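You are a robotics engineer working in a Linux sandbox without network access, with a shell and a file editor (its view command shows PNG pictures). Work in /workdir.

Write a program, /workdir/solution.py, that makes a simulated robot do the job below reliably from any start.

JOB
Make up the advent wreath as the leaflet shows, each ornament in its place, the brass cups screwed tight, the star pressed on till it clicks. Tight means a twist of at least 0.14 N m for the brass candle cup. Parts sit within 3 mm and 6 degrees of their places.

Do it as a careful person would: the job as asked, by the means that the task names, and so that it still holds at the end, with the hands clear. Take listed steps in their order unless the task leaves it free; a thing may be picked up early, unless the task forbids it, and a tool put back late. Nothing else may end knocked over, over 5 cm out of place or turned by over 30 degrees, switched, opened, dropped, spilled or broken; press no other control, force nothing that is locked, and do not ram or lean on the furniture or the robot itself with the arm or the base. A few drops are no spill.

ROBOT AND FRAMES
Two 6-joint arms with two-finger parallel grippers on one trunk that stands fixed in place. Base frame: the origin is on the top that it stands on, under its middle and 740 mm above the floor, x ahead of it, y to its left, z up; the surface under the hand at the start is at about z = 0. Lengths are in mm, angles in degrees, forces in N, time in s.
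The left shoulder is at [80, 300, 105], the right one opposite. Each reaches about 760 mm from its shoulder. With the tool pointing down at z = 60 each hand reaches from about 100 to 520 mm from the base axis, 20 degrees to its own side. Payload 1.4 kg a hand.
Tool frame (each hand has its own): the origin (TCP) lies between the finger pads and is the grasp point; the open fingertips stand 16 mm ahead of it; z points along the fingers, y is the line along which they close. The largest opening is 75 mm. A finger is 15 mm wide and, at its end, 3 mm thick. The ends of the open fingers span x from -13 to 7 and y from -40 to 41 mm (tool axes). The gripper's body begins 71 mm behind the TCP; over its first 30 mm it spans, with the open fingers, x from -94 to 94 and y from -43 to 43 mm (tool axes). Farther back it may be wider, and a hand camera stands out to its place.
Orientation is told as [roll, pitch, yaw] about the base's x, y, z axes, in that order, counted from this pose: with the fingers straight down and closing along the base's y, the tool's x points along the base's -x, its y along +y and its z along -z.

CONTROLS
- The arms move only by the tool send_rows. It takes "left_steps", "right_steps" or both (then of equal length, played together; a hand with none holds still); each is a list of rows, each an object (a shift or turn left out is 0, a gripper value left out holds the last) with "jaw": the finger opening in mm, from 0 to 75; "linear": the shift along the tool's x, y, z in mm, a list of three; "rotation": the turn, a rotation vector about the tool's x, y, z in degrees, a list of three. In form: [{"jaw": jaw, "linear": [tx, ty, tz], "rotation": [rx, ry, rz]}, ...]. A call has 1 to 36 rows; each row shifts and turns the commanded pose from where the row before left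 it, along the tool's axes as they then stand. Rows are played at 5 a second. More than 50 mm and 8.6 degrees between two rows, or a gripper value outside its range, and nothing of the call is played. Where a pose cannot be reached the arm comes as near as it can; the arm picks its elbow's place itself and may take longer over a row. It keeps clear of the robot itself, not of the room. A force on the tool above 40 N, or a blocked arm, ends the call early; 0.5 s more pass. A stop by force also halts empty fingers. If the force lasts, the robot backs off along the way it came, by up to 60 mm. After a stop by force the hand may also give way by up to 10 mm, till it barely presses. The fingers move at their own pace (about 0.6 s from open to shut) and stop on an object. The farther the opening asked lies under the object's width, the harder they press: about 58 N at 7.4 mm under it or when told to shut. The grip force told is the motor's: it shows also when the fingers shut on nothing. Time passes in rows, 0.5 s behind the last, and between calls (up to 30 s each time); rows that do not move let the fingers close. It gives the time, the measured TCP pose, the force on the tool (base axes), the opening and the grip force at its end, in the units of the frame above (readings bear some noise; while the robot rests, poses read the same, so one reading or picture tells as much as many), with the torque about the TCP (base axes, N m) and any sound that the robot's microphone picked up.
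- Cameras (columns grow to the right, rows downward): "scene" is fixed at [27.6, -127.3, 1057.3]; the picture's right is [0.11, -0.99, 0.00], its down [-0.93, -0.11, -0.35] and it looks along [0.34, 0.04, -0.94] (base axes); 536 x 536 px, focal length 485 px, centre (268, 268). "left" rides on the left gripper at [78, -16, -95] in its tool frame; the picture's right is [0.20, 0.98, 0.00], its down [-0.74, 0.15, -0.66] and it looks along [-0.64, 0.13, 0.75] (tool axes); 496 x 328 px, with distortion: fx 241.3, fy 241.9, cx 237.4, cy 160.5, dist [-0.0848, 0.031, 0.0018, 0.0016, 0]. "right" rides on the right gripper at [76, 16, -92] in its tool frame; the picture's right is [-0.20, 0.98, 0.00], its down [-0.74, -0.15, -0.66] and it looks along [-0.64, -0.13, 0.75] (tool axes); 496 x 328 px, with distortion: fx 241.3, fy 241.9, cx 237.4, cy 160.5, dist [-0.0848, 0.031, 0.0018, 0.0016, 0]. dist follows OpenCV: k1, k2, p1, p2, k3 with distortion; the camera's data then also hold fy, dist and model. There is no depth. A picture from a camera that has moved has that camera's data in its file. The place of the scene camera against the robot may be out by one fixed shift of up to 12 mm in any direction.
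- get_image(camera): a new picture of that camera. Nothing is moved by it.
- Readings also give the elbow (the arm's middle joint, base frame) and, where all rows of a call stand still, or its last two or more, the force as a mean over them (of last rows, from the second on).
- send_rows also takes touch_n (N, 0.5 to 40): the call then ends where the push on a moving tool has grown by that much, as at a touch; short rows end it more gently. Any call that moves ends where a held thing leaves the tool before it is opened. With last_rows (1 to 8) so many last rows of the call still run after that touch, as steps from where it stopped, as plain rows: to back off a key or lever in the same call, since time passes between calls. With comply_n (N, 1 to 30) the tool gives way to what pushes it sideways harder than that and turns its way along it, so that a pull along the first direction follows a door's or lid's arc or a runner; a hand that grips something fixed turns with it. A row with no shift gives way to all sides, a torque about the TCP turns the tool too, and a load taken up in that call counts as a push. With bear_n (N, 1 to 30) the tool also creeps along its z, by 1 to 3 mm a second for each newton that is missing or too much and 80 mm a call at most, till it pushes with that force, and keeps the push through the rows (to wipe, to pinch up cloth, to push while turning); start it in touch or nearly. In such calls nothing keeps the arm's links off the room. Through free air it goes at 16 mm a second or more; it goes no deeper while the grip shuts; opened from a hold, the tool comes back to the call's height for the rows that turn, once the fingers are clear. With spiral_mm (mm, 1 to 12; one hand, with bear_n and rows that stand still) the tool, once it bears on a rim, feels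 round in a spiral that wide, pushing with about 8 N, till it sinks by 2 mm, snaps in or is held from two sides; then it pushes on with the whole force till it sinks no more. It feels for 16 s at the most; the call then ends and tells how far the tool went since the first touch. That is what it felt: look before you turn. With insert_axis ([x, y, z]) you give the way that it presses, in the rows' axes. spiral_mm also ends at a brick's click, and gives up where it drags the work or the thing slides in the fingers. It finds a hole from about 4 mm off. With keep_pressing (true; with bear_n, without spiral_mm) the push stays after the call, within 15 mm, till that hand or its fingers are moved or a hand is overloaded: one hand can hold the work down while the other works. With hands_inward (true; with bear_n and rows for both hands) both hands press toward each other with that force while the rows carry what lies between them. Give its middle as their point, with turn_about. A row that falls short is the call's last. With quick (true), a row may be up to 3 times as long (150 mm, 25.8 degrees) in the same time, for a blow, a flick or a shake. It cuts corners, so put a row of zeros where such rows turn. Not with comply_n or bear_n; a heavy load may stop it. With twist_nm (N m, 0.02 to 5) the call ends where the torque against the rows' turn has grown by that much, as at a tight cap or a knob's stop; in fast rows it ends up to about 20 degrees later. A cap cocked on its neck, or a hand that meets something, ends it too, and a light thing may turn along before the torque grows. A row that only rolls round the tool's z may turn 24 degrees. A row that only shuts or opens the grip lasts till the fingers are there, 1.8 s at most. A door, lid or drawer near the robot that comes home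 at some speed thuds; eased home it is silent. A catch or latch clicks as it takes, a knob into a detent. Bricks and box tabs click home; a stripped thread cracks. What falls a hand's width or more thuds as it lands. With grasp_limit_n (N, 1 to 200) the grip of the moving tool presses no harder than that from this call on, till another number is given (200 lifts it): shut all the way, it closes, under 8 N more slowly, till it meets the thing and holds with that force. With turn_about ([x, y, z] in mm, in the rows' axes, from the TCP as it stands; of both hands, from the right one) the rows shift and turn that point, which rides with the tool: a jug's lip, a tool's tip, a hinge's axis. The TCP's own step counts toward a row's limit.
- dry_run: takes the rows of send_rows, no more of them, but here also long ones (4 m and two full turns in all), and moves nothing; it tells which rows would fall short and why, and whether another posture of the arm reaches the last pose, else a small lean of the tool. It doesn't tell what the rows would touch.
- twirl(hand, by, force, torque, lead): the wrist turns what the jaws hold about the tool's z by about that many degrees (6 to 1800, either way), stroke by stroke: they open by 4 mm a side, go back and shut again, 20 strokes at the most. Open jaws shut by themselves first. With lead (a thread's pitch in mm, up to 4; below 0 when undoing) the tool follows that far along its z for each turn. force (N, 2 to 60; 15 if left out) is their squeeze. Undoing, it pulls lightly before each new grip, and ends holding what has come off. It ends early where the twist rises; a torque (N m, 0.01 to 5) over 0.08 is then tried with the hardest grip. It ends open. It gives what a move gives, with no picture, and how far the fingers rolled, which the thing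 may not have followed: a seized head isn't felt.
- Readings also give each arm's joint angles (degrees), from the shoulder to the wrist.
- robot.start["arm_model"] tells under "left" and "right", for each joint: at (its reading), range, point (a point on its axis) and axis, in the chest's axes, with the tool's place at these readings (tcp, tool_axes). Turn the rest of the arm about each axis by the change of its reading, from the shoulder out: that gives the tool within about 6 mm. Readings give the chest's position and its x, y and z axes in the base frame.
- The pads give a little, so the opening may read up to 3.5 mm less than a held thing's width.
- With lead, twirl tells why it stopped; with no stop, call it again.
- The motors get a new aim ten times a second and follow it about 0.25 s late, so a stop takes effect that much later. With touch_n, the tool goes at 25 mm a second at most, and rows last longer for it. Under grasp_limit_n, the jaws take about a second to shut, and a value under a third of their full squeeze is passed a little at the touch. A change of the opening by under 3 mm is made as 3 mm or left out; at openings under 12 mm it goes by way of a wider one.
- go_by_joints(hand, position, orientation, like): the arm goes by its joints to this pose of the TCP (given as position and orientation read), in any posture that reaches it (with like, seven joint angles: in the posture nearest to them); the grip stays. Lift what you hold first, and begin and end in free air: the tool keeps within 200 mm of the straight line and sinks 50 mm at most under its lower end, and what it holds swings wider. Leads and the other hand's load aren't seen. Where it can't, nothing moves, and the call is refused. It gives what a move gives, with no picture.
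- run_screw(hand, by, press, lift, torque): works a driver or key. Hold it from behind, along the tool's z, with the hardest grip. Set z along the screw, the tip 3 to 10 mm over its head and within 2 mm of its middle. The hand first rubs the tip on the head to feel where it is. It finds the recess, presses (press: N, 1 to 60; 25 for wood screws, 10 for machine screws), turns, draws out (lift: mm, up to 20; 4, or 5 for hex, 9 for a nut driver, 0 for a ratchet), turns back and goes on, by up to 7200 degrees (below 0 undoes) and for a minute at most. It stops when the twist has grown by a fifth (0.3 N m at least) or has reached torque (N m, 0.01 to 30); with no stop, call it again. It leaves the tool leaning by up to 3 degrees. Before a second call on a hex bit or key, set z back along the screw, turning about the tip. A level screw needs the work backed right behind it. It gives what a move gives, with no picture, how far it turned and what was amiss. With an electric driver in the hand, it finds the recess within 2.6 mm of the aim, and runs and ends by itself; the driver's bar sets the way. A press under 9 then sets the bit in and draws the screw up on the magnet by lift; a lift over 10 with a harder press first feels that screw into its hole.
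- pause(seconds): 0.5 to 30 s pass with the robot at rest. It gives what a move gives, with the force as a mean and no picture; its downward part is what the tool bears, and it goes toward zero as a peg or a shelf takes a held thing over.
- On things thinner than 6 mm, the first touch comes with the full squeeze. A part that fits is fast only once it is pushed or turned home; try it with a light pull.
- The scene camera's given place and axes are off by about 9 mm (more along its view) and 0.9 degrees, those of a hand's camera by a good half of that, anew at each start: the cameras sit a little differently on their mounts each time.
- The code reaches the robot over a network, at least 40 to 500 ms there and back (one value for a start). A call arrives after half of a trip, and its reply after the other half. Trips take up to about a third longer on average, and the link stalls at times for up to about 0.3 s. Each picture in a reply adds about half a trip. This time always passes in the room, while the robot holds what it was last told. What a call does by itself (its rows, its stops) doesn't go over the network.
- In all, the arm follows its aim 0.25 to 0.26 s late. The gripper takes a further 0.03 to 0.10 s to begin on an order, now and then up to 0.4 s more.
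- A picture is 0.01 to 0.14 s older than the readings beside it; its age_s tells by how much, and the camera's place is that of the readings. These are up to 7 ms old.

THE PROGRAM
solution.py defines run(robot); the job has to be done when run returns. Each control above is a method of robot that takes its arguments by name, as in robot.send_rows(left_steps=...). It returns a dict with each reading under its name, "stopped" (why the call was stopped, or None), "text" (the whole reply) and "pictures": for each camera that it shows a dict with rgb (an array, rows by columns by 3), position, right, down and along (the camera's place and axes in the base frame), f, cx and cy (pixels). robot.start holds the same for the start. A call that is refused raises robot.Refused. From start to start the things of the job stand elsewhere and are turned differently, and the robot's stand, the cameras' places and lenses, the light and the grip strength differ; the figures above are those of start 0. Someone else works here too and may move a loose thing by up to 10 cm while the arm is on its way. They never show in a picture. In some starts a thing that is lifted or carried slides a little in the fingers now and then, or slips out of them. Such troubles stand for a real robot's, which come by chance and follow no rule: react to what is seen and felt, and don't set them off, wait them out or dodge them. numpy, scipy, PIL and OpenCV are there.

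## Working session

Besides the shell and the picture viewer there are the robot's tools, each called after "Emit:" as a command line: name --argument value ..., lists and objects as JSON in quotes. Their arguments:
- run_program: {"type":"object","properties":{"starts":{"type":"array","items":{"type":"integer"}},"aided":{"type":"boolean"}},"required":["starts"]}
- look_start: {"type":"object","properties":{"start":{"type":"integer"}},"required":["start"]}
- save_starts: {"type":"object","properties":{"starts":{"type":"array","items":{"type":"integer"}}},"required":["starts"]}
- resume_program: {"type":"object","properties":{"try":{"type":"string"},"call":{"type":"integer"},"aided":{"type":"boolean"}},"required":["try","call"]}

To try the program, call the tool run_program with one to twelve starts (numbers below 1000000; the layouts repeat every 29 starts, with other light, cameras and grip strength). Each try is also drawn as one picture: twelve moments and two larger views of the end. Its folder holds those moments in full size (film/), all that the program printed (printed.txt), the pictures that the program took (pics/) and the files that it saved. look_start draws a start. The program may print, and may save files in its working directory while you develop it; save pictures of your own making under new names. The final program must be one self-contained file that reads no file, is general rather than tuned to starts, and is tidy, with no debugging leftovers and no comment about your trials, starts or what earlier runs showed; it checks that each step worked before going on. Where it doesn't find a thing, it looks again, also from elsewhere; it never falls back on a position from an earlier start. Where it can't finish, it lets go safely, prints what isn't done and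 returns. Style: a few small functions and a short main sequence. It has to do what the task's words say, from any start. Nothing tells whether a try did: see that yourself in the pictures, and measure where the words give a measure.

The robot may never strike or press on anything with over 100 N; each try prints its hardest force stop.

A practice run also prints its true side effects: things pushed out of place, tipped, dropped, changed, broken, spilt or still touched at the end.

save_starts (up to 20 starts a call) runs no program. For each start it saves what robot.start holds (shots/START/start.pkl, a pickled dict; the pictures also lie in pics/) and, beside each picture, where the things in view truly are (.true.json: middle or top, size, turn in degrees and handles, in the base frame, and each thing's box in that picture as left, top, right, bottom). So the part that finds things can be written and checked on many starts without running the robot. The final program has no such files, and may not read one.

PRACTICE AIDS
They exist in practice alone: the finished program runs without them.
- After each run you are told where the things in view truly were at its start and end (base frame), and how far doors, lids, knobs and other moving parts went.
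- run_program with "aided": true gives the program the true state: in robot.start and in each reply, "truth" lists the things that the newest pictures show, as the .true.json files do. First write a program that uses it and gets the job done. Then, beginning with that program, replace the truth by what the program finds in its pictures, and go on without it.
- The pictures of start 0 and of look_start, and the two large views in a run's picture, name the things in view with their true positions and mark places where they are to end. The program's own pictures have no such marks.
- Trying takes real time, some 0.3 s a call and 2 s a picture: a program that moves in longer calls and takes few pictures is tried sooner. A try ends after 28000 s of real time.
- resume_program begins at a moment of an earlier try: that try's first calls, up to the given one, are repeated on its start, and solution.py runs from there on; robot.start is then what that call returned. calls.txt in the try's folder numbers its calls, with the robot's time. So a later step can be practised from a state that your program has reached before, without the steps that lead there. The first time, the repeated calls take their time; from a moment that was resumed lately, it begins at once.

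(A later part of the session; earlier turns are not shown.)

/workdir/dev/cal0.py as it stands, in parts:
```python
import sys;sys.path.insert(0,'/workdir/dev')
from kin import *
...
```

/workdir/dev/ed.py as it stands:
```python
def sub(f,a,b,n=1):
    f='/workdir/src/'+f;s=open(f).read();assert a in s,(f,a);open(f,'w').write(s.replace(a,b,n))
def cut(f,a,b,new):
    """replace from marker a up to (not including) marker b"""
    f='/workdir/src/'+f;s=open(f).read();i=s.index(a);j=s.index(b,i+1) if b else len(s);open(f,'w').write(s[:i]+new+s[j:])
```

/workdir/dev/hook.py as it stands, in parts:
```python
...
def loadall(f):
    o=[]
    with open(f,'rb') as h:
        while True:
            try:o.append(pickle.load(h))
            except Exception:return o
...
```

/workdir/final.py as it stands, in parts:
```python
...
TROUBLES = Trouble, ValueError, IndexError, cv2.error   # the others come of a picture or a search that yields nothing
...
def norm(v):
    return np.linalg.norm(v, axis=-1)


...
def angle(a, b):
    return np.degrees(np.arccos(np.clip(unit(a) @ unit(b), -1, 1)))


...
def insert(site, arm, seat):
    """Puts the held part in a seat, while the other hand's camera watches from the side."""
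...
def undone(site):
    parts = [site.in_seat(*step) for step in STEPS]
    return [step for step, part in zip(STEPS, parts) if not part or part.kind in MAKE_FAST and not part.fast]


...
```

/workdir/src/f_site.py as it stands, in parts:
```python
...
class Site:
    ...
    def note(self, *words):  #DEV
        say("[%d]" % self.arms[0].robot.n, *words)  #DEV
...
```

View /workdir/runs/039_start204/film.png

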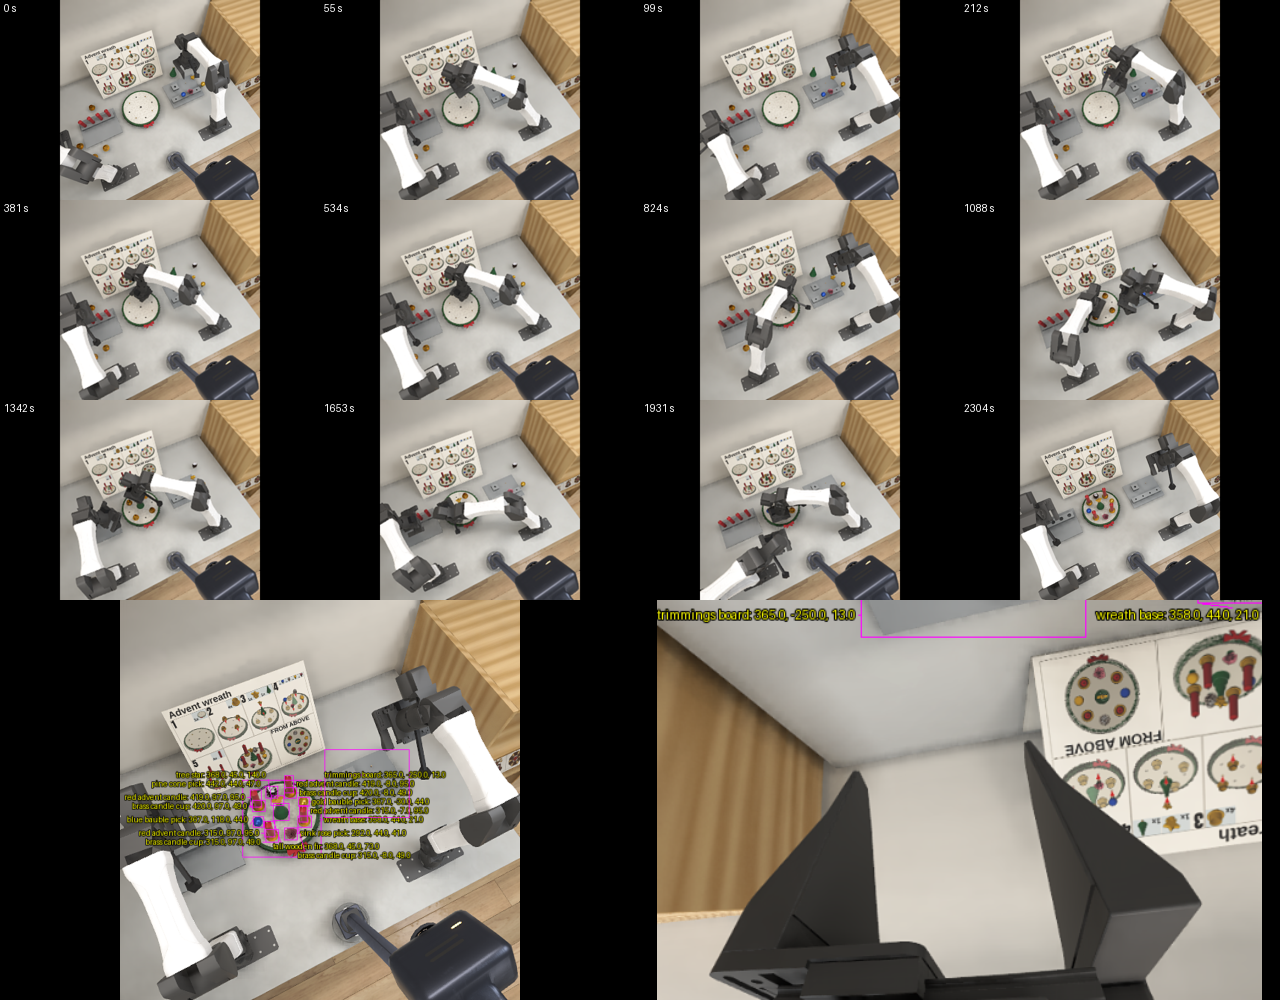

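```bash
cd /workdir && cat > /tmp/chk039.py <<'EOF'
import numpy as np
# start: wreath xy, yaw, candles, rose, gold, cone, blue, fir, cups, star(x,y,yaw)
D={
200:((363,52),-89,[(319,103),(424,106),(321,-1),(426,1)],(297,49),(374,-22),(446,54),(371,126),(373,52),[(322,-1),(426,1),(319,103),(424,106)],(373,52,91)),
201:((261,87),-87,[(215,137),(320,142),(220,33),(325,38)],(195,83),(273,13),(344,90),(267,161),(270,87),[(220,33),(216,137),(325,37),(320,142)],(270,87,93)),
202:((291,12),-90,[(352,64),(248,-41),(353,-40),(248,64)],(227,9),(301,-62),(375,12),(300,86),(300,12),[(248,64),(353,-40),(352,65),(248,-41)],(300,12,90)),
203:((364,-28),-90,[(426,-79),(321,-80),(425,25),(320,24)],(301,-27),(374,-102),(448,-27),(373,46),(373,-27),[(426,-80),(425,25),(322,-80),(321,24)],(373,-27,90)),
204:((358,44),-90,[(315,97),(419,97),(315,-7),(419,-8)],(292,44),(367,-30),(442,44),(367,118),(368,45),[(420,97),(420,-8),(315,-8),(315,97)],(368,45,90)),
205:((290,-49),-99,[(240,-94),(359,-6),(256,10),(344,-110)],(228,-38),(289,-123),(372,-62),(311,23),(299,-50),[(256,9),(359,-6),(240,-94),(344,-110)],(299,-50,81)),
206:((360,-49),-96,[(311,-96),(427,-3),(322,8),(415,-107)],(297,-41),(361,-123),(442,-58),(377,24),(369,-49),[(427,-3),(415,-107),(311,-96),(323,8)],(369,-49,84)),
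207:((272,5),-87,[(336,-44),(232,-50),(331,60),(226,55)],(209,2),(285,-69),(355,9),(277,79),(281,5),[(337,-44),(226,54),(232,-50),(331,60)],(281,5,93)),
208:((315,-66),-90,[(273,-118),(376,-13),(271,-13),(377,-117)],(251,-68),(325,-140),(399,-65),(324,9),(324,-66),[(272,-118),(377,-117),(376,-13),(272,-13)],(324,-66,90)),
209:((281,-87),-88,[(240,-141),(340,-32),(236,-36),(345,-137)],(217,-89),(293,-161),(364,-84),(287,-13),(290,-86),[(236,-37),(340,-32),(240,-141),(345,-137)],(290,-86,93)),
210:((356,55),-88,[(419,5),(314,2),(415,109),(311,106)],(290,51),(367,-19),(439,58),(362,129),(365,55),[(416,109),(419,5),(314,2),(311,106)],(365,55,92)),
211:((340,-77),-88,[(298,-130),(400,-23),(295,-26),(403,-127)],(276,-81),(351,-151),(423,-75),(347,-3),(349,-77),[(296,-26),(400,-23),(298,-130),(403,-127)],(349,-77,92)),
}
for s,(w,yaw,can,rose,gold,cone,blue,fir,cups,star) in D.items():
    a=np.radians(yaw+90); c=np.array(w)+8.7*np.array([np.cos(a),np.sin(a)])
    seat=[c+74*np.array([np.cos(a+k*np.pi/4),np.sin(a+k*np.pi/4)]) for k in range(8)]
    n=lambda p,q: np.linalg.norm(np.array(p[:2])-q)
    four=lambda L: max(min(n(p,seat[k]) for p in L) for k in (1,3,5,7))
    print(s,'cups %.1f candles %.1f rose %.1f gold %.1f cone %.1f blue %.1f fir %.1f star %.1f yaw %d'%(four(cups),four(can),n(rose,seat[4]),n(gold,seat[6]),n(cone,seat[0]),n(blue,seat[2]),n(fir,c),n(star,c),(star[2]-yaw+90)%180-90))
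EOF
python /tmp/chk039.py; cat src/i_job.py | grep -v '#DEV'
```

```text
200 cups 1.7 candles 1.1 rose 2.0 gold 1.0 cone 0.6 blue 0.6 fir 1.3 star 1.3 yaw 0
201 cups 1.3 candles 0.9 rose 1.0 gold 0.8 cone 1.4 blue 1.2 fir 0.6 star 0.6 yaw 0
202 cups 1.0 candles 1.0 rose 3.3 gold 1.3 cone 1.3 blue 0.3 fir 0.3 star 0.3 yaw 0
203 cups 1.7 candles 1.6 rose 2.5 gold 1.3 cone 1.6 blue 0.3 fir 1.0 star 1.0 yaw 0
204 cups 1.2 candles 1.5 rose 0.7 gold 0.3 cone 1.3 blue 0.3 fir 1.6 star 1.6 yaw 0
205 cups 1.9 candles 1.9 rose 2.6 gold 2.0 cone 0.3 blue 0.9 fir 0.5 star 0.5 yaw 0
206 cups 1.0 candles 0.9 rose 2.3 gold 0.5 cone 0.4 blue 0.7 fir 1.0 star 1.0 yaw 0
207 cups 1.3 candles 0.9 rose 2.2 gold 0.7 cone 0.5 blue 0.4 fir 0.6 star 0.6 yaw 0
208 cups 1.6 candles 1.7 rose 2.4 gold 1.3 cone 1.6 blue 1.0 fir 0.3 star 0.3 yaw 0
209 cups 1.2 candles 1.2 rose 1.3 gold 0.8 cone 0.4 blue 0.3 fir 0.8 star 0.8 yaw 1
210 cups 0.9 candles 0.8 rose 1.9 gold 0.4 cone 0.4 blue 0.3 fir 0.4 star 0.4 yaw 0
211 cups 1.4 candles 0.9 rose 2.1 gold 0.4 cone 1.0 blue 0.9 fir 0.4 star 0.4 yaw 0
from h_grasp import *
# ---------------------------------------------------------------- taking and leaving


def close_on(arm, grip):
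    arm.set_jaw(0, grip.force)
    if not 0.85 * grip.width - 2 < arm.width < 1.15 * grip.width + 2 + grip.taper:
        raise Trouble(f"the fingers closed to {arm.width} mm instead of {grip.width}")


def let_go(arm):
    """Takes the strain off the arm and opens the fingers a little."""
    arm.follow([arm.q], free=False)
    arm.set_jaw(min(arm.width + LOOSE, 75), 30)
    arm.load = None


def rise(arm, by):
    arm.move(shifted(arm.pose, by * UP), free=False)


def check_load(site, arm):
    """Sees how the part lies in the fingers. Tells whether it shows there."""
    part, view = arm.load, arm.look()
    part.floor = -99.
    arm.held = load_in_view(site, arm, [view])
    part.pose = compose(arm.pose, arm.held)
    return shows_well(site, [view], part)


def look_closely(site, arm, part):
    """Corrects a part's pose from close by. Tells whether it lies much as was thought."""
    view, expected, others = arm.look(), part.pose, site.scenery(but=part)
    clear = [unhidden(view, part, others)]
    fitted = settled(clear, part, 3.2)
    fresh = identify(site, [view], [part.kind], part.core, others) if likeness(clear, fitted) < 0.9 else fitted
    seen = fresh if fresh is not fitted and fresh.score > likeness(clear, fitted) + 0.12 else fitted
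    rests_otherwise = abs(seen.tilt - part.tilt) > 25 or abs(seen.core - part.core)[2] > 7
    if rests_otherwise and part.studied:
        seen = fitted
    if likeness(clear, seen) < 0.5:
        raise Trouble(f"the {part.kind} is not where it was")
    if rests_otherwise and not part.studied:
        study(site, arm, [part], [view])
        return False
    part.pose, part.floor = seen.pose, seen.floor
    return seen is fitted and steps_between(expected, part.pose, 8, 12) == 1


def hover(site, way):
    """Brings the open hand above a part, anew if it lies otherwise than thought. Tells whether the hold still suits."""
    _, spare, part, arm, grip, hold = way
    for _ in range(3):
        site.travel(arm, arm.joints(shifted(compose(part.pose, hold), grip.rise * UP)), grip.opening)
        as_thought = look_closely(site, arm, part)
        tool = shifted(compose(part.pose, (hold[0][None], hold[1][None])), 2 * UP)
        if part not in site.parts or ease(site, arm, part, grip, tool, grip.opening) < min(spare, 4) - 3:
            return False
        if as_thought:
            return True
    return False


def take(site, way):
    """Grips a part and lifts it. Tells whether it lay as planned for."""
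    _, _, part, arm, grip, hold = way
    if not hover(site, way):
        return False
    lies = part.tilt > 60
    tool = shifted(compose(part.pose, hold), -2.5 * UP * lies)
    arm.move(shifted(tool, 8 * UP))
    arm.run(arm.run_up(tool), free=not lies)
    if not lies:
        arm.settle(tool, 1., 2)
    close_on(arm, grip)
    arm.load, arm.grip, arm.held, arm.sure = part, grip, inverse(hold), inverse(hold)
    rise(arm, grip.rise)
    if not check_load(site, arm):
        raise Trouble(f"the {part.kind} is not in the fingers as it should be")
    return True


def easiest_turn(site, arm, place):
    """The ease with which the held part can be left at a place, and its pose there at the best turn about its axis."""
    turns = turns_at(place, arm.grip)
    poses = compose(place.pose, (np.zeros((len(turns), 3)), spin(2, np.subtract(turns, turns[0]))))
    spare = ease(site, arm, place, arm.grip, compose(poses, inverse(arm.held)), arm.width + LOOSE)
    return spare.max(), (poses[0][spare.argmax()], poses[1][spare.argmax()])


def carry(site, arm, place):
    """Brings the held part above a place. Gives the pose that it will have there."""
    _, pose = easiest_turn(site, arm, place)
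    site.travel(arm, arm.joints(shifted(compose(pose, inverse(arm.held)), arm.grip.rise * UP)))
    return pose


def put_down(site, arm, place):
    part, pose = arm.load, carry(site, arm, place)
    check_load(site, arm)
    arm.move(shifted(compose(pose, inverse(arm.held)), -2 * UP), step=3, free=False)
    let_go(arm)
    part.pose, part.studied = at_rest(part.at(pose)).pose, False
    rise(arm, arm.grip.rise)
    site.clear(arm)


def put_away(site, arm):
    """Puts the held part down on the table as it suits the way it is held; if need be, from a little above."""
    name, kind = arm.load.kind, KINDS[arm.load.kind]
    for level in (0, 6, 14):
        places = [resting(name, tilt, heading, spot, level) for spot, _ in free_spots(site, 4) for tilt in kind.tilts
                  if tilt < 40 or tilt > 60 for heading in range(0, 360 if tilt else 1, 30)]
        spare = np.array([easiest_turn(site, arm, place)[0] for place in places])
        if spare.max() > 2:
            stable = np.array([round(place.tilt) in kind.stable for place in places])
            return put_down(site, arm, places[np.argmax(spare + 10 * stable * (spare > 4))])
    raise Trouble(f"the {name} cannot be put down")


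# ---------------------------------------------------------------- putting in

PROBES = np.vstack([np.zeros((3, 3)), spin(2, [0, 180, 90, 270]) @ [1.5, 0, 0], spin(2, [45, 225, 135, 315]) @ [2.8, 0, 0]])


def look_together(site, arm, watched):
    return [arm.look()] + ([side_view(site.other(arm), arm)] if watched else [])


def in_its_seat(site, part, shift=(2, 2, 4), tilt=3):
    """A prior that keeps a part near its seat."""
    mouth, home = DEPTHS[part.kind]
    upright = swing(part.pose[1][:, 2], UP) @ part.pose[1]
    return near_pose((seated(site, part.kind, part.seat).pose[0], upright), shift, tilt, about=mouth - home)


def observe(site, arm, watched, goal):
    """Measures the held part against its seat. Gives the tool pose that has it home, and its foot's way from there."""
    part, views = arm.load, look_together(site, arm, watched)
    part.pose = compose(arm.pose, load_in_view(site, arm, views))
    firs = [site.in_seat("fir", 8)] * (part.kind == "star")
    fingers, stands = in_fingers(arm.sure, arm.grip), [in_its_seat(site, fir, (0.4, 0.4, 1), 0.4) for fir in firs]

    def held(camera, pose):
        return compose(compose(arm.mount, inverse(camera)), pose)

    measure(site, views, [part] + firs, lambda cameras, poses: np.concatenate(
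        [fingers(held(cameras[0], poses[0]))] + [stand(poses[1]) for stand in stands]))
    foot = put(firs[0].pose, (DEPTHS["star"][1] - DEPTHS["fir"][1]) * UP) if firs else goal[0]
    arm.held = held(views[0].pose, part.pose)
    if sum(view.landmarks for view in views) < 4:
        raise Trouble("the wreath is not where it was")
    if not shows_well(site, views, part):
        raise Trouble(f"the {part.kind} is not in the fingers as it should be")
    arm.sure = arm.held if watched else arm.sure
    return compose(compose(views[0].fix, (foot, goal[1])), inverse(arm.held)), part.pose[0] - foot


def line_up(site, arm, watched, goal, offset, planned):
    """Corrects the held part's place until its foot is seen at an offset from home. Gives its height above home."""
    for allowed in (0.7, 0.7, 0.9, 1.1, 1.4, 1.8, 2.5):
        tool, away = observe(site, arm, watched, goal)
        if norm((away - offset)[:2]) < allowed and -3 < (away - offset)[2] < 5 and arm.load.tilt < 2 + allowed:
            return away[2]
        above = shifted(tool, offset)
        if norm(turn_of(above[1] @ planned.T)) > 14 or arm.room(arm.joints(above)) < 0:
            raise Trouble(f"the {arm.load.kind} has turned in the fingers")
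        arm.run(arm.run_up(above))
        arm.settle(above, 1., 1)
    return offset[2]


def feed(site, arm, watched, goal, height, depth):
    """Lowers the held part from a height above home and pushes it there. Tells whether it is seen to go in."""
    arm.move(shifted(arm.pose, (depth - 5 - height) * UP), step=2, free=False)
    for force, least in ((3, 1.8), (10, min(depth / 3, 6)), (20, min(depth / 3, 6))):
        _, away = observe(site, arm, watched, goal)
        if away[2] > depth - least or norm(away[:2]) > 7:
            return False
        if away[2] < 1.2 or arm.load.kind == "cup":
            break
        end = shifted(arm.pose, -away[2] * UP)
        arm.move(end, step=3, free=False)
        arm.push(end, force)
    return True


def find_mouth(site, arm, watched, goal):
    """Dips the held part at and around its seat until it goes in."""
    depth, planned = np.subtract(*DEPTHS[arm.load.kind]), arm.pose[1]
    for aside in PROBES:
        height = line_up(site, arm, watched, goal, aside + (depth + 4) * UP, planned)
        if feed(site, arm, watched, goal, height, depth):
            return
        rise(arm, 12)
    raise Trouble(f"the {arm.load.kind} does not go into its seat")


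def insert(site, arm, seat):
    """Puts the held part in a seat, while the other hand's camera watches from the side."""
    part, watcher = arm.load, site.other(arm)
    place, (mouth, home) = seated(site, part.kind, seat), DEPTHS[part.kind]
    goal = carry(site, arm, place)
    watched = watch(site, watcher, goal[0] + (mouth - home + 5) * UP)
    part.floor = place.floor
    find_mouth(site, arm, watched, goal)
    part.seat = seat
    let_go(arm)
    rise(arm, arm.grip.rise)
    confirm(site, look_together(site, arm, watched), part)
    site.clear(watcher)


def stands_right(site, views, part):
    """Whether a part that has been measured in these views stands in its seat."""
    away = part.pose[0] - seated(site, part.kind, part.seat).pose[0]
    deepest = -8 if part.kind == "cup" else -4
    return norm(away[:2]) < 4 and deepest < away[2] < 2.8 and part.tilt < 7 and shows_well(site, views, part)


def confirm(site, views, part, shift=(2, 2, 4)):
    prior = in_its_seat(site, part, shift)
    measure(site, views, [part], lambda _, poses: prior(poses[0]))
    if not stands_right(site, views, part):
        raise Trouble(f"the {part.kind} does not stand in its seat")


def put_in(site, kind, seat):
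    """Fetches a part, by way of a resting place if need be, and puts it in its seat."""
    goal = seated(site, kind, seat)
    for _ in range(8):
        for arm in [arm for arm in site.arms if arm.load]:
            if easiest_turn(site, arm, goal)[0] > 1:
                return insert(site, arm, seat)
            put_away(site, arm)
        loose = [part for part in site.parts if part.kind == kind and part.seat is None]
        if not loose:
            raise Trouble(f"no {kind} is to be found")
        for arm in site.arms:
            site.clear(arm)
        way, place = plan_way(site, loose, goal)
        if take(site, way) and place is not goal:
            put_down(site, way.arm, place)
    raise Trouble(f"the {kind} cannot be brought to its seat")


# ---------------------------------------------------------------- making fast

TIGHT = 0.32   # N m as read; the joints' friction is part of that
THREAD = 1440   # degrees from the first turn of a cup to the last, at 1 mm a turn
CUP_GRIP = GRIPS["cup"][0]


def longest_stroke(site, cup):
    """The arm that can turn a cup farthest in one go, and its holds along that stroke, 3 degrees apart."""
    leans, turns, strokes = np.arange(-10, 46, 5.), np.arange(360, 0, -6.), []
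    for arm in site.arms:
        spare = ease(site, arm, cup, CUP_GRIP, compose(cup.pose, holds(CUP_GRIP, leans, turns)), 42)
        for lean, good in zip(leans, spare > 8):
            runs, _ = ndimage.label(np.tile(good, 2))
            run = np.flatnonzero(runs == np.bincount(runs, minlength=2)[1:].argmax() + 1)
            span = 6 * min(len(run) - 1, 34)
            strokes.append((span - 2 * abs(lean - 3), arm, lean, 360 - 6 * np.median(run) if len(run) else 0, span))
    _, arm, lean, middle, span = max(strokes, key=lambda stroke: stroke[0])
    if span < 30:
        raise Trouble("no hand can turn the cup")
    return arm, holds(CUP_GRIP, lean, middle + np.arange(span / 2, -span / 2 - 1, -3))


def turn_cup(arm, tools):
    """One stroke with the cup in the fingers. Tells whether the cup became tight in it."""
    path = arm.joints(shifted(tools, arm.pose[0] - tools[0][0] - UP))
    if arm.follow(path[2::2], free=False, twist_nm=0.2) or not arm.reply["stopped"]:
        return False
    reached = norm(path - arm.q).argmin()
    for q in path[reached + 1:reached + 10]:
        arm.follow([q], still=1, free=False)
        if arm.twist > TIGHT:
            return True
    return False


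def screw(site, cup):
    """Screws a cup down its stud, stroke by stroke, until it is tight."""
    cup.pose = cup.pose[0], site.wreath[1]
    arm, stroke = longest_stroke(site, cup)
    site.clear(site.other(arm))
    site.travel(arm, arm.joints(shifted(compose(cup.pose, (stroke[0][0], stroke[1][0])), CUP_GRIP.rise * UP)), 42)
    view = arm.look()
    confirm(site, [view], cup)
    home = compose(site.wreath, (SEATS[cup.seat], LEVEL))
    tight, higher = False, 0
    while not tight:
        if cup.turned > 1.6 * THREAD:
            cup.turned = 0
            raise Trouble("the cup does not screw down")
        tools = compose(compose(view.fix, shifted(home, (max(THREAD - cup.turned, 0) / 360 + higher) * UP)), stroke)
        arm.run(arm.run_up((tools[0][0], tools[1][0])))
        arm.settle((tools[0][0], tools[1][0]), 2., 1)
        try:
            close_on(arm, CUP_GRIP)
        except Trouble:
            if higher > 3 or arm.width < CUP_GRIP.width:
                raise
            higher += 3
            let_go(arm)
            continue
        tight = turn_cup(arm, tools)
        reached = norm(arm.joints(tools) - arm.q).argmin()
        cup.turned += 3 * reached
        let_go(arm)
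        if not tight:
            arm.run(arm.joints(shifted(tools, 4 * UP))[reached::-2])
    rise(arm, CUP_GRIP.rise)
    confirm(site, [arm.look()], cup)
    if cup.turned < 0.8 * THREAD and cup.pose[0][2] > WREATH_TOP + 2.5:
        raise Trouble("the cup sticks before it is down")
    cup.pose, cup.fast = home, True


def star_askew(site, star):
    """By how much the star has to turn to face the bow."""
    return wrap(bearing(site.wreath[1][:, 1]) - bearing(star.pose[1][:, 0]), 180)


def star_hold(site, star):
    """The arm and the hold by its faces with which the star can be turned to face the bow, and that turn."""
    askew, leans, ways = star_askew(site, star), np.arange(-10, 31, 5.), []
    for arm, by, side in itertools.product(site.arms, (askew, askew - np.copysign(180, askew)), STAR_FACES.turns):
        tools = compose(star.pose, holds(STAR_FACES, leans, side + np.linspace(0, by, 8)))
        spare = ease(site, arm, star, STAR_FACES, tools, STAR_FACES.opening).min(1)
        hold = [x[0] for x in holds(STAR_FACES, leans[spare.argmax()], [side])]
        ways.append((spare.max() - abs(by) / 60, arm, hold, by))
    spare, arm, hold, by = max(ways, key=lambda way: way[0])
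    if spare < 0:
        raise Trouble("no hand can get at the star")
    return arm, hold, by


def click_on(site, arm, tool):
    """Bears down on the held star, harder and harder, until it has clicked."""
    for force in (6, 12, 18, 24, 30, 34):
        if not site.clicked() and arm.pose[0][2] > tool[0][2] - 7:
            arm.push(tool, force)
    if not site.clicked():
        raise Trouble("the star has not clicked")


def press(site, star):
    """Presses the star on until it clicks, and turns it to face the bow."""
    star.pose = star.pose[0], swing(star.pose[1][:, 2], UP) @ star.pose[1]
    arm, hold, by = star_hold(site, star)
    site.clear(site.other(arm))
    site.travel(arm, arm.joints(shifted(compose(star.pose, hold), STAR_FACES.rise * UP)), STAR_FACES.opening)
    view = arm.look()
    confirm(site, [view], star, (1.2, 1.2, 0.7))
    pose = compose(view.fix, (star.pose[0], spin(2, bearing(star.pose[1][:, 0]))))
    by += wrap(star_askew(site, star) - by, 180)
    arm.move(shifted(compose(pose, hold), 8 * UP))
    arm.run(arm.run_up(compose(pose, hold)))
    close_on(arm, STAR_FACES)
    click_on(site, arm, compose(pose, hold))
    tools = compose(compose(pose, (np.tile(-2 * UP, (12, 1)), spin(2, np.linspace(0, by, 12)))), hold)
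    arm.run(arm.joints(tools), free=False)
    arm.push((tools[0][-1], tools[1][-1]), 12)
    let_go(arm)
    star.pose = star.pose[0], spin(2, by) @ star.pose[1]
    rise(arm, STAR_FACES.rise)
    confirm(site, [arm.look()], star, (1.2, 1.2, 0.7))
    star.fast = True


# ---------------------------------------------------------------- the job

# The leaflet's order, as kind and seat. Seats count anticlockwise from the one opposite the bow; 8 is the middle.
STEPS = [("cup", 7), ("cup", 5), ("cup", 1), ("cup", 3), ("fir", 8), ("star", 8), ("blue", 2), ("cone", 0), ("rose", 4),
         ("gold", 6), ("candle", 7), ("candle", 5), ("candle", 1), ("candle", 3)]
MAKE_FAST = {"cup": screw, "star": press}


def undone(site):
    parts = [site.in_seat(*step) for step in STEPS]
    return [step for step, part in zip(STEPS, parts) if not part or part.kind in MAKE_FAST and not part.fast]


def do_step(site, kind, seat):
    if not site.in_seat(kind, seat):
        put_in(site, kind, seat)
    if kind in MAKE_FAST:
        MAKE_FAST[kind](site, site.in_seat(kind, seat))


def move_wreath(site, places):
    """Takes the wreath, with what stands on it, to be at the median of these x, y and yaw. Gives that motion."""
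    now = wreath_pose(*np.median(places, axis=0))
    motion, site.wreath = compose(now, inverse(site.wreath)), now
    for part in site.parts:
        part.pose = part.pose if part.seat is None else compose(motion, part.pose)
    return motion


def follow_wreath(site, views):
    """Finds out from the views whether the wreath has moved: far, while its marks are free, or a little."""
    found = [place for view in views if (place := match_marks(view, bearing(site.wreath[1][:, 0]), 30))]
    if len(found) > 2:
        move_wreath(site, found)
    for _ in range(2):
        measure(site, views, [], lambda *_: [])
        seen = [compose(view.fix, site.wreath) for view in views]
        motion = move_wreath(site, [[*at[:2], bearing(axes[:, 0])] for at, axes in seen])
        for view in views:
            view.pose = compose(motion, view.pose)


def review(site):
    """Looks the wreath over from all sides and forgets what is not in its seat."""
    views = [view for arm in site.arms for view in survey_views(site, arm, put(site.wreath, SEATS + 25 * UP), 3)]
    follow_wreath(site, views)
    for part in [part for part in site.parts if part.seat is not None and not (part.kind == "cup" and part.fast)]:
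        part.pose = fit_part([unhidden(view, part, site.scenery()) for view in views], part, in_its_seat(site, part)).pose
        if not (stands_right(site, views, part) or part.fast):
            site.parts.remove(part)
        elif part.kind == "star" and abs(star_askew(site, part)) > 4.5:
            part.fast = False


def withdraw(site):
    """Takes both hands straight up and out of the way. A hand keeps the loose part that it still holds."""
    for arm in site.arms:
        arm.send([{}])
        if not arm.load or arm.load.seat is not None or arm.width < 0.7 * arm.grip.width:
            let_go(arm)
    for higher in (0, 40, 80):
        for arm in sorted((arm for arm in site.arms if not arm.parked), key=lambda arm: -arm.pose[0][2]):
            path = arm.line(shifted(arm.pose, max(arm.free_height + higher - arm.pose[0][2], 0) * UP), 8)
            arm.follow(np.vstack([arm.q, path[arm.room(path) > -6]]), free=False)
            with contextlib.suppress(Trouble):
                site.park(arm)


def clear_hands(site):
    withdraw(site)
    for arm in site.arms:
        if arm.load:
            put_away(site, arm)


def regroup(site, start_over):
    """After trouble: gets the hands clear and, unless one is to try again with what it holds, looks everything over."""
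    for arm in site.arms:
        arm.mishaps += [] if arm.parked else [arm.q]
    clear_hands(site) if start_over else withdraw(site)
    if not any(arm.load for arm in site.arms):
        site.unseen = True
        review(site)
        survey(site)


def work(site):
    """Does the steps in their order, each with several tries, until a review finds nothing left to do."""
    troubles, count = collections.Counter(), 0
    while True:
        try:
            if count:
                regroup(site, start_over=count % 2 == 0)
            elif site.missing():
                survey(site)
            while undone(site):
                do_step(site, *undone(site)[0])
            review(site)
            if not undone(site):
                return
            raise Trouble("the wreath is not as it should be")
        #FINAL except TROUBLES:
            troubles[len(undone(site))] += 1
            if (count := troubles[len(undone(site))]) > 6:
                raise


def run(robot):
    site = Site(robot)
    try:
        learn_arms(site)
        work(site)
        print("The wreath is made up.")
    except TROUBLES as trouble:
        print(f"Stopped: {trouble}. Not done:", ", ".join(f"{kind} in seat {seat}" for kind, seat in undone(site)))
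        with contextlib.suppress(*TROUBLES):
            if site.wreath is not None:
                clear_hands(site)
```

```bash
cd /workdir && cat >> /tmp/chk039.py <<'EOF'
print()
ry={200:-97,201:-95,202:-25,203:75,204:-93,205:83,206:84,207:84,208:-20,209:84,210:-62,211:-34}
out=[]
for s,(w,yaw,can,rose,gold,cone,blue,fir,cups,star) in D.items():
    P=np.array(cups+can,float); c=P.mean(0)
    ang=np.angle(np.mean(((P-c)@[1,1j]/74)**4*-1))/4
    seat=c-74*np.array([np.cos(ang),np.sin(ang)])
    d=(np.array(rose)-seat)@[1,1j]
    out.append(d*np.exp(-1j*np.radians(ry[s])))
    print(s,'offset base %.1f %.1f'%(d.real,d.imag),' in rose frame %.1f %.1f'%(out[-1].real,out[-1].imag))
out=np.array(out); print('mean',out.mean().round(2),'residual max',abs(out-out.mean()).max().round(2))
EOF
python /tmp/chk039.py | tail -14; grep -il crack runs/03[5-8]*/printed.txt; grep -n "twist" src/b_arm.py; grep -n "DEV" src/i_job.py | head -40
```

```text
200 offset base -1.6 -1.6  in rose frame 1.8 -1.4
201 offset base -1.2 -1.0  in rose frame 1.1 -1.1
202 offset base 0.7 -2.4  in rose frame 1.7 -1.9
203 offset base 1.7 1.2  in rose frame 1.7 -1.4
204 offset base -1.3 -0.7  in rose frame 0.8 -1.2
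205 offset base 1.4 1.1  in rose frame 1.3 -1.3
206 offset base 1.7 0.5  in rose frame 0.6 -1.6
207 offset base 1.5 0.9  in rose frame 1.1 -1.4
208 offset base 0.7 -2.2  in rose frame 1.5 -1.8
209 offset base 0.7 0.7  in rose frame 0.8 -0.6
210 offset base -0.9 -2.3  in rose frame 1.6 -1.9
211 offset base 0.8 -2.5  in rose frame 2.1 -1.6
mean (1.33-1.43j) residual max 0.99
56:        self.twist = reply[self.side + "_ft_torque"][2]
26:    before = arm.held  #DEV
29:    site.note("  held", arm.held[0] - before[0], round(angle(before[1][:, 2], arm.held[1][:, 2]), 1), shows_well(site, [view], part), round(shows_well.last, 2), arm.width, site.truth(part))  #DEV
40:    site.note("  seen", seen.core - part.core, round(seen.tilt), round(likeness(clear, fitted), 2), round(fresh.score, 2), site.truth(seen))  #DEV
61:            site.note("  tight now")  #DEV
71:    site.note("take", part.kind, arm.side, part.pose[0], round(part.tilt), "grip", (GRIPS[part.kind] + SNUG_GRIPS[part.kind]).index(grip), "spare %.0f" % way.spare, "lean %.0f" % np.degrees(np.arctan2(-hold[1][2, 0], -hold[1][2, 2])))  #DEV
80:    site.note("  at", arm.pose[0] - tool[0], arm.reply[arm.side + "_ft_force"])  #DEV
106:    site.note("put down", part.kind, pose[0], round(place.tilt))  #DEV
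157:    site.note("  obs", part.pose[0] - foot, "tilt %.1f" % part.tilt, "held", held(views[0].pose, part.pose)[0] - arm.held[0], "fix", *[put(v.fix, foot) - foot for v in views], [int(v.landmarks) for v in views], "like %.2f" % (shows_well(site, views, part), shows_well.last)[1], site.truth(part, foot))  #DEV
201:        site.note("  dip")  #DEV
214:    site.note("insert", part.kind, seat, arm.side, arm.q.round(), "watched", watched)  #DEV
227:    site.note("  stands", part.kind, part.seat, away, "tilt %.1f" % part.tilt, "fix %.1f" % max(norm(put(v.fix, part.core) - part.core) for v in views), "like %.2f" % (shows_well(site, views, part), shows_well.last)[1], site.truth(part))  #DEV
276:    site.note("screw", arm.side, lean, span)  #DEV
290:        say("    twist", arm.twist)  #DEV
318:            site.note("  on the saucer", arm.pose[0] - tools[0][0])  #DEV
325:        if tight or cup.turned < 250: site.note("  stroke", cup.turned, arm.pose[0] - tools[0][reached], arm.twist, arm.reply[arm.side + "_ft_force"], tight, site.truth(cup))  #DEV
350:    site.note("press", arm.side, spare, by, np.degrees(np.arctan2(-hold[1][2, 0], -hold[1][2, 2])))  #DEV
361:            site.note("  push", force, arm.pose[0] - tool[0], arm.reply[arm.side + "_ft_force"])  #DEV
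382:    site.note("  turned", arm.pose[0] - tools[0][-1], arm.reply[arm.side + "_ft_force"], arm.reply[arm.side + "_ft_torque"], site.truth(star))  #DEV
388:    site.note("  askew", star_askew(site, star))  #DEV
415:    site.note("  wreath", now[0] - site.wreath[0], round(bearing(now[1][:, 0]) - bearing(site.wreath[1][:, 0]), 1))  #DEV
445:        if part.kind == "star": site.note("  askew", star_askew(site, part))  #DEV
489:                site.checkpoint()  #DEV
492:                site.checkpoint()  #DEV
497:        except TROUBLES as trouble:  #DEV
498:            site.note("TROUBLE", undone(site)[:1], trouble if isinstance(trouble, Trouble) else "Error " + __import__("traceback").format_exc())  #DEV
```

```bash
cd /workdir && ls runs/038_start132; grep -n -i "twist\|torque" runs/038_start132/printed.txt | head -20; sed -n 1,60p dev/hook.py
```

```text
calls.pkl
calls.txt
dev.txt
film
film.png
pics
printed.txt
site1022.pkl
site1058.pkl
site1096.pkl
site1130.pkl
site1165.pkl
site273.pkl
site369.pkl
site483.pkl
site572.pkl
site606.pkl
site74.pkl
site894.pkl
site930.pkl
site958.pkl
site990.pkl
solution.py
views.pkl
"""development logging: wraps the robot, records calls and views"""
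import sys,pickle,numpy as np,time
sys.path.insert(0,'/workdir/src')
np.set_printoptions(precision=2,suppress=True,linewidth=220)
LOGF=None
def say(*a):
    global LOGF
    if LOGF is None: LOGF=open('dev.txt','w')
    print(*a,file=LOGF,flush=True)
class Rob:
    def __init__(s,robot): s._r=robot;s.start=robot.start;s.Refused=robot.Refused;s.n=0;s.truth={};s.last=[];s.note(robot.start);s.f=open('calls.pkl','wb');s.verbose=False
    def note(s,r):
        if 'truth' in r:
            s.all=r['truth']
            if r.get('pictures'): s.last=s.last[-8:]+[s.all]
            for t in r['truth']: s.truth[t['name']]=t
        if 'clock' in r: s.clock=r['clock']
    def __getattr__(s,name):
        if name=='all': raise AttributeError(name)
        def call(**k):
            r=getattr(s._r,name)(**k);s.n+=name!='dry_run';s.note(r)
            pickle.dump((s.n,name,k,{a:b for a,b in r.items() if a!='pictures'}),s.f);s.f.flush()
            if name!='get_image':
                ex={a:b for a,b in r.items() if not a.startswith(('left_','right_','chest','left joints','right joints')) and a not in('text','pictures','truth','clock','head pan, tilt') and b is not None}
                if ex and 'torque grew' not in str(ex) or s.verbose:
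                    side=k.get('hand') or ('left' if 'left_steps' in k else 'right')
                    say('   #',s.n,side,'f',r.get(side+'_ft_force'),'t',r.get(side+'_ft_torque'),'w',r.get(side+'_grip_width'),str(ex)[:110])
            return r
        return call
    def find(s,word): return [t for t in s.all if word in t['name']]
VF=None
def keep(view,rob,tag=''):
    global VF
    if VF is None: VF=open('views.pkl','wb')
    pickle.dump(dict(n=rob.n,tag=tag,side=view.arm.side,rgb=view.rgb,pose=view.pose,joints=view.joints,width=view.width,mount=view.arm.mount,tool=view.arm.pose,focal=view.focal,middle=view.middle,dist=view.dist,truth=getattr(rob,'all',None)),VF);VF.flush()
def loadall(f):
    o=[]
    with open(f,'rb') as h:
        while True:
            try:o.append(pickle.load(h))
            except Exception:return o
NAMES={'cup':'brass candle cup','candle':'red advent candle','fir':'tall wooden fir','blue':'blue bauble pick','gold':'gold bauble pick','cone':'pine cone pick','rose':'pink rose pick','star':'tree star'}
MID=dict(cup=15,candle=50,fir=57,star=18,blue=28,gold=28,cone=31,rose=24.5)
def truth(site,part,foot=None):
    """true place (aided): measured minus true, and wreath motion"""
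    rob=site.arms[0].robot
    if not hasattr(rob,'all'): return ''
    W=rob.truth.get('wreath base')
    if W is None: return ''
    a=np.radians(W['yaw']+90);c=np.array(W['centre'],float)+[8.7*np.cos(a),8.7*np.sin(a),0]
    if not hasattr(site,'w0'): site.w0=c,W['yaw'],np.r_[site.middle[:2]-c[:2],0]
    m=part.pose[0]+part.pose[1][:,2]*MID[part.kind];ts=[t for t in rob.all if t['name']==NAMES[part.kind]]
    d=c-site.w0[0];ws=' WREATH %s %s'%(d[:2].round(),W['yaw']-site.w0[1]) if np.linalg.norm(d)>1.5 or abs(W['yaw']-site.w0[1])>1 else ''
    if not ts: return '| unseen'+ws
    t=min(ts,key=lambda t:np.linalg.norm(t['centre']+site.w0[2]-m))
    return '| err %s tilt %s foot %s yaw %s'%((m-t['centre']-site.w0[2]).round(),t.get('tilt'),t['foot_top_z'][0],t['yaw'])+ws
def checkpoint(site):
    rob=site.arms[0].robot;keepers=[(a.robot,a.reply,a.blind.masks) for a in site.arms]
    for a in site.arms: a.robot=a.reply=a.blind.masks=None
    pickle.dump(site,open(f'site{rob.n}.pkl','wb'))
```

```bash
cd /workdir && grep -il "crack" runs/03[3-8]*/dev.txt; python - <<'EOF'
import sys,glob,numpy as np
sys.path.insert(0,'dev')
from hook import loadall
rows=[]
for d in sorted(glob.glob('runs/038_start*')):
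    C=loadall(d+'/calls.pkl')
    # strokes: calls with twist_nm; free twist = torque z at their end when not stopped
    free=[];fin=[];sounds=[]
    for i,(n,name,k,r) in enumerate(C):
        if r.get('sound') or r.get('sounds'): sounds.append(str(r.get('sound') or r.get('sounds')))
        if 'twist_nm' in k:
            side='left' if 'left_steps' in k else 'right'
            if not r['stopped']: free.append(r[side+'_ft_torque'][2])
            elif 'torque' in r['stopped']:
                seq=[r[side+'_ft_torque'][2]]
                for n2,name2,k2,r2 in C[i+1:i+10]:
                    st=k2.get(side+'_steps')
                    if not st or any('jaw' in s and s['jaw']>0 for s in st): break
                    seq.append(r2[side+'_ft_torque'][2])
                fin.append((round(float(np.median(free[-4:])),2),round(max(seq),2)))
    print(d[-3:],'free median %.2f max %.2f'%(np.median(free),max(free)),'(free before, peak):',[f for f in fin if f[1]>0.3],set(sounds))
print([k for k in C[5][3].keys()])
EOF
```

```text
116 free median 0.08 max 0.22 (free before, peak): [(0.08, 0.35), (0.08, 0.54), (0.07, 0.35), (0.09, 0.37)] set()
119 free median 0.09 max 0.25 (free before, peak): [(0.1, 0.47), (0.1, 0.33), (0.1, 0.34), (0.11, 0.34)] set()
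127 free median 0.09 max 0.31 (free before, peak): [(0.04, 0.52), (0.12, 0.47), (0.1, 0.33), (0.09, 0.39)] set()
128 free median 0.07 max 0.24 (free before, peak): [(0.08, 0.45), (0.07, 0.39), (0.06, 0.5), (0.1, 0.4)] set()
129 free median 0.10 max 0.25 (free before, peak): [(0.12, 0.58), (0.11, 0.51), (0.14, 0.34), (0.11, 0.39)] set()
130 free median 0.09 max 0.25 (free before, peak): [(0.09, 0.43), (0.1, 0.47), (0.1, 0.42), (0.1, 0.45)] set()
131 free median 0.09 max 0.19 (free before, peak): [(0.08, 0.42), (0.1, 0.44), (0.12, 0.51), (0.11, 0.57)] set()
132 free median 0.09 max 0.26 (free before, peak): [(0.1, 0.33), (0.12, 0.36), (0.07, 0.42), (0.1, 0.34)] set()
141 free median 0.10 max 0.25 (free before, peak): [(0.08, 0.44), (0.1, 0.49), (0.09, 0.4), (0.11, 0.37)] set()
142 free median 0.08 max 0.26 (free before, peak): [(0.07, 0.35), (0.08, 0.45), (0.08, 0.59), (0.11, 0.34)] set()
143 free median 0.09 max 0.24 (free before, peak): [(0.09, 0.5), (0.09, 0.33), (0.09, 0.44), (0.09, 0.34)] set()
144 free median 0.08 max 0.24 (free before, peak): [(0.07, 0.42), (0.1, 0.35), (0.12, 0.38), (0.1, 0.34)] set()
['stopped', 'text', 'taken', 'truth']
```

```bash
cd /workdir && cp solution.py /tmp/solution_039.py && sed -n 478,510p src/i_job.py && cat dev/final.py && sed -n 1,60p solution.py && grep -n "#" solution.py | grep -v -- "-----" | cut -c1-170
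```

```text
def work(site):
    """Does the steps in their order, each with several tries, until a review finds nothing left to do."""
    troubles, count = collections.Counter(), 0
    while True:
        try:
            if count:
                regroup(site, start_over=count % 2 == 0)
            elif site.missing():
                survey(site)
                site.checkpoint()  #DEV
            while undone(site):
                do_step(site, *undone(site)[0])
                site.checkpoint()  #DEV
            review(site)
            if not undone(site):
                return
            raise Trouble("the wreath is not as it should be")
        except TROUBLES as trouble:  #DEV
            site.note("TROUBLE", undone(site)[:1], trouble if isinstance(trouble, Trouble) else "Error " + __import__("traceback").format_exc())  #DEV
        #FINAL except TROUBLES:
            troubles[len(undone(site))] += 1
            if (count := troubles[len(undone(site))]) > 6:
                raise


def run(robot):
    site = Site(robot)
    try:
        learn_arms(site)
        work(site)
        print("The wreath is made up.")
"""assembles the self-contained program"""
import glob,re,sys
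out=[]
for f in sorted(glob.glob('/workdir/src/[a-i]_*.py')):
    lines=[l.rstrip('\n') for l in open(f)]
    lines=[re.sub(r'#FINAL ','',l) for l in lines if '#DEV' not in l and not re.match(r'from [a-i]_\w+ import \*',l)]
    out.append('\n'.join(lines).strip('\n'))
s='\n\n\n'.join(out)+'\n'
s=re.sub(r'\n\n\n+(    def )',r'\n\n\1',s);s=re.sub(r'\n{4,}','\n\n\n',s)
open(sys.argv[1] if len(sys.argv)>1 else '/workdir/final.py','w').write(s)
compile(s,'final','exec');print(len(s.splitlines()),'lines')
"""Makes up the advent wreath of the leaflet: cups, fir and star, picks, candles.

Lengths are in mm and angles in degrees. A pose is a pair (position, rotation matrix).
"""
import cmath
import collections
import contextlib
import copy
import itertools

import cv2
import numpy as np
from scipy import ndimage
from scipy.sparse.csgraph import dijkstra
from scipy.spatial import KDTree
from scipy.spatial.transform import Rotation

UP = np.array([0., 0., 1.])
LEVEL = np.eye(3)
CHANCE = np.random.default_rng(0)


class Trouble(Exception):
    """A step did not work out; the caller may look again and retry."""


TROUBLES = Trouble, ValueError, IndexError, cv2.error   # the others come of a picture or a search that yields nothing


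# ---------------------------------------------------------------- geometry

def unit(v):
    v = np.asarray(v, float)
    return v / np.maximum(np.linalg.norm(v, axis=-1, keepdims=True), 1e-9)


def norm(v):
    return np.linalg.norm(v, axis=-1)


def spin(axis, degrees):
    """Rotation about the x, y or z axis (0, 1, 2); an array of angles gives a stack."""
    a = np.radians(degrees)
    i, j = (axis + 1) % 3, (axis + 2) % 3
    R = np.zeros(np.shape(a) + (3, 3))
    R[..., axis, axis] = 1
    R[..., i, i] = R[..., j, j] = np.cos(a)
    R[..., j, i] = np.sin(a)
    R[..., i, j] = -np.sin(a)
    return R


def turn(vector):
    return cv2.Rodrigues(np.radians(np.asarray(vector, float)))[0]


def turn_of(R):
    return Rotation.from_matrix(R).as_rotvec(degrees=True)


27:TROUBLES = Trouble, ValueError, IndexError, cv2.error   # the others come of a picture or a search that yields nothing
210:DEAD_BAND = np.array([0.21, 0.48, 0.50, 0.35, 0.36, 0.31])   # command minus reading in a moving joint
211:BACKLASH = np.array([0.14, 0., 0., 0., 0.06, 0.06])          # reading minus true angle in a moving joint
212:STIFFNESS = np.radians([80., 80., 80., 10., 10., 10.])       # N m per degree
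214:FINGER = np.array([(16.5, -3, 3), (-1, -16, 5), (-13, -25.5, 7.5), (-49, -55, 23), (-71, -76, 24)])   # z, front x, thickness
244:        self.tips = self.blind = None   # where the open fingertips show in the hand's camera; a view with open fingers
245:        self.load = self.grip = None   # the part in the hand and how it is gripped
246:        self.held = self.sure = None   # its pose in the tool's frame: as last seen, and as last known beyond one view
248:        self.mishaps = []   # postures in which a step went wrong
396:SEATS = np.vstack([spin(2, 45. * np.arange(8)) @ [PITCH_RADIUS, 0, 0], [0, 0, 0]])   # 0 is opposite the bow
399:FINGERTIPS = np.array([[4.3, -39., 15.1], [4.3, 39., 15.1]])   # apexes of the open fingers in the pictures
400:USUAL_FLEX = np.array([0, 0.6, 0.6, 2.5, 8, 0])   # degrees per metre of lever
401:# How far an arm may differ from its drawing: joint offsets, flex, camera place and turn, base place and tilt.
544:# Each part is a list of convex pieces: colour, corner points above the part's foot, roughness.
566:REACHES = (8, 6, 4, 3, 2, 1.5, 1.5)   # how far from a silhouette its edges are sought, round by round
567:# How many there are; main colour; height of the middle; the tilts at which it can rest, and those at which it may be let go.
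587:        self.score = 1.   # how well it explained the pictures in which it was found
588:        self.studied = False   # whether it has had views of its own from several sides
589:        self.seat = None   # on the wreath
590:        self.turned, self.fast = 0, False   # how far it has been screwed in; whether it is screwed or pressed tight
983:        self.wreath = self.middle = None   # its pose now, and where on the table it stood at first
985:        self.unseen = True   # while so, the hands stay above anything that may stand on the table
1388:# Height of each kind's foot at the mouth of its seat, and at home in it.
1514:# Height on the part; depth on the pads; opening; force; the part's width; the lift that clears the part; the best lean;
1515:# turns about the part's axis that give the same grip; slant about the star's middle, to another pair of its points;
1516:# how much wider the part may be where it tapers; the leans at which the fingers' backs stay off the part.
1532:# For a part that lies so close to something that the usual grips have no room.
1545:LOOSE = 12.   # how far the fingers open to let go
1909:TIGHT = 0.32   # N m as read; the joints' friction is part of that
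1910:THREAD = 1440   # degrees from the first turn of a cup to the last, at 1 mm a turn
2035:# The leaflet's order, as kind and seat. Seats count anticlockwise from the one opposite the bow; 8 is the middle.
```

```bash
cd /workdir && python - <<'EOF'
import sys
sys.path.insert(0,'/workdir/dev')
from ed import *
p='/workdir/src/i_job.py'
s=open(p).read()
old='''        except TROUBLES as trouble:  #DEV
            site.note("TROUBLE", undone(site)[:1], trouble if isinstance(trouble, Trouble) else "Error " + __import__("traceback").format_exc())  #DEV
        #FINAL except TROUBLES:
            troubles[len(undone(site))] += 1
            if (count := troubles[len(undone(site))]) > 6:
                raise
'''
new='''        except TROUBLES as trouble:
            site.note("TROUBLE", undone(site)[:1], trouble if isinstance(trouble, Trouble) else "Error " + __import__("traceback").format_exc())  #DEV
            left = len(undone(site))
            troubles[left] += 1
            if (count := troubles[left]) > 6:
                raise
            print(f"Trying again, with {left} parts to go: {trouble}.")
'''
assert old in s
open(p,'w').write(s.replace(old,new))
EOF
python dev/final.py /workdir/solution.py && python dev/lint.py solution.py; diff /tmp/solution_039.py solution.py; grep -n "did not arrive" -B12 -A3 solution.py
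```

```text
2152 lines
unused top []
unused methods []
unread attrs set()
long []
words ['            print(f"Trying again, with {left} parts to go: {trouble}.")', '        print("The wreath is made up.")', '        print(f"Stopped: {trouble}. Not done:", ", ".join(f"{kind} in seat {seat}" for kind, seat in undone(site)))']
longest functions [(38, 'calibrate'), (36, 'screw'), (29, 'route'), (28, 'measure'), (26, 'colour_masks'), (24, 'find_marks')]
2134,2136c2134,2137
<         except TROUBLES:
<             troubles[len(undone(site))] += 1
<             if (count := troubles[len(undone(site))]) > 6:
---
>         except TROUBLES as trouble:
>             left = len(undone(site))
>             troubles[left] += 1
>             if (count := troubles[left]) > 6:
2137a2139
>             print(f"Trying again, with {left} parts to go: {trouble}.")
359-                break
360-            self.run(self.run_up(goal))
361-
362-    def move(self, goal, step=8., **options):
363-        """Moves straight."""
364-        path = self.line(goal, step)
365-        if self.room(path).min() < 0:
366-            raise Trouble(f"the {self.side} arm cannot reach there")
367-        self.run(path, **options)
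368-
369-    def run(self, path, **options):
370-        if not self.follow(path, **options):
371:            raise Trouble(f"the {self.side} arm did not arrive: {self.reply['stopped'] or 'out of reach'}")
372-
373-    def push(self, pose, newtons):
374-        """Bears down at a pose, by aiming the soft joints past it."""
```

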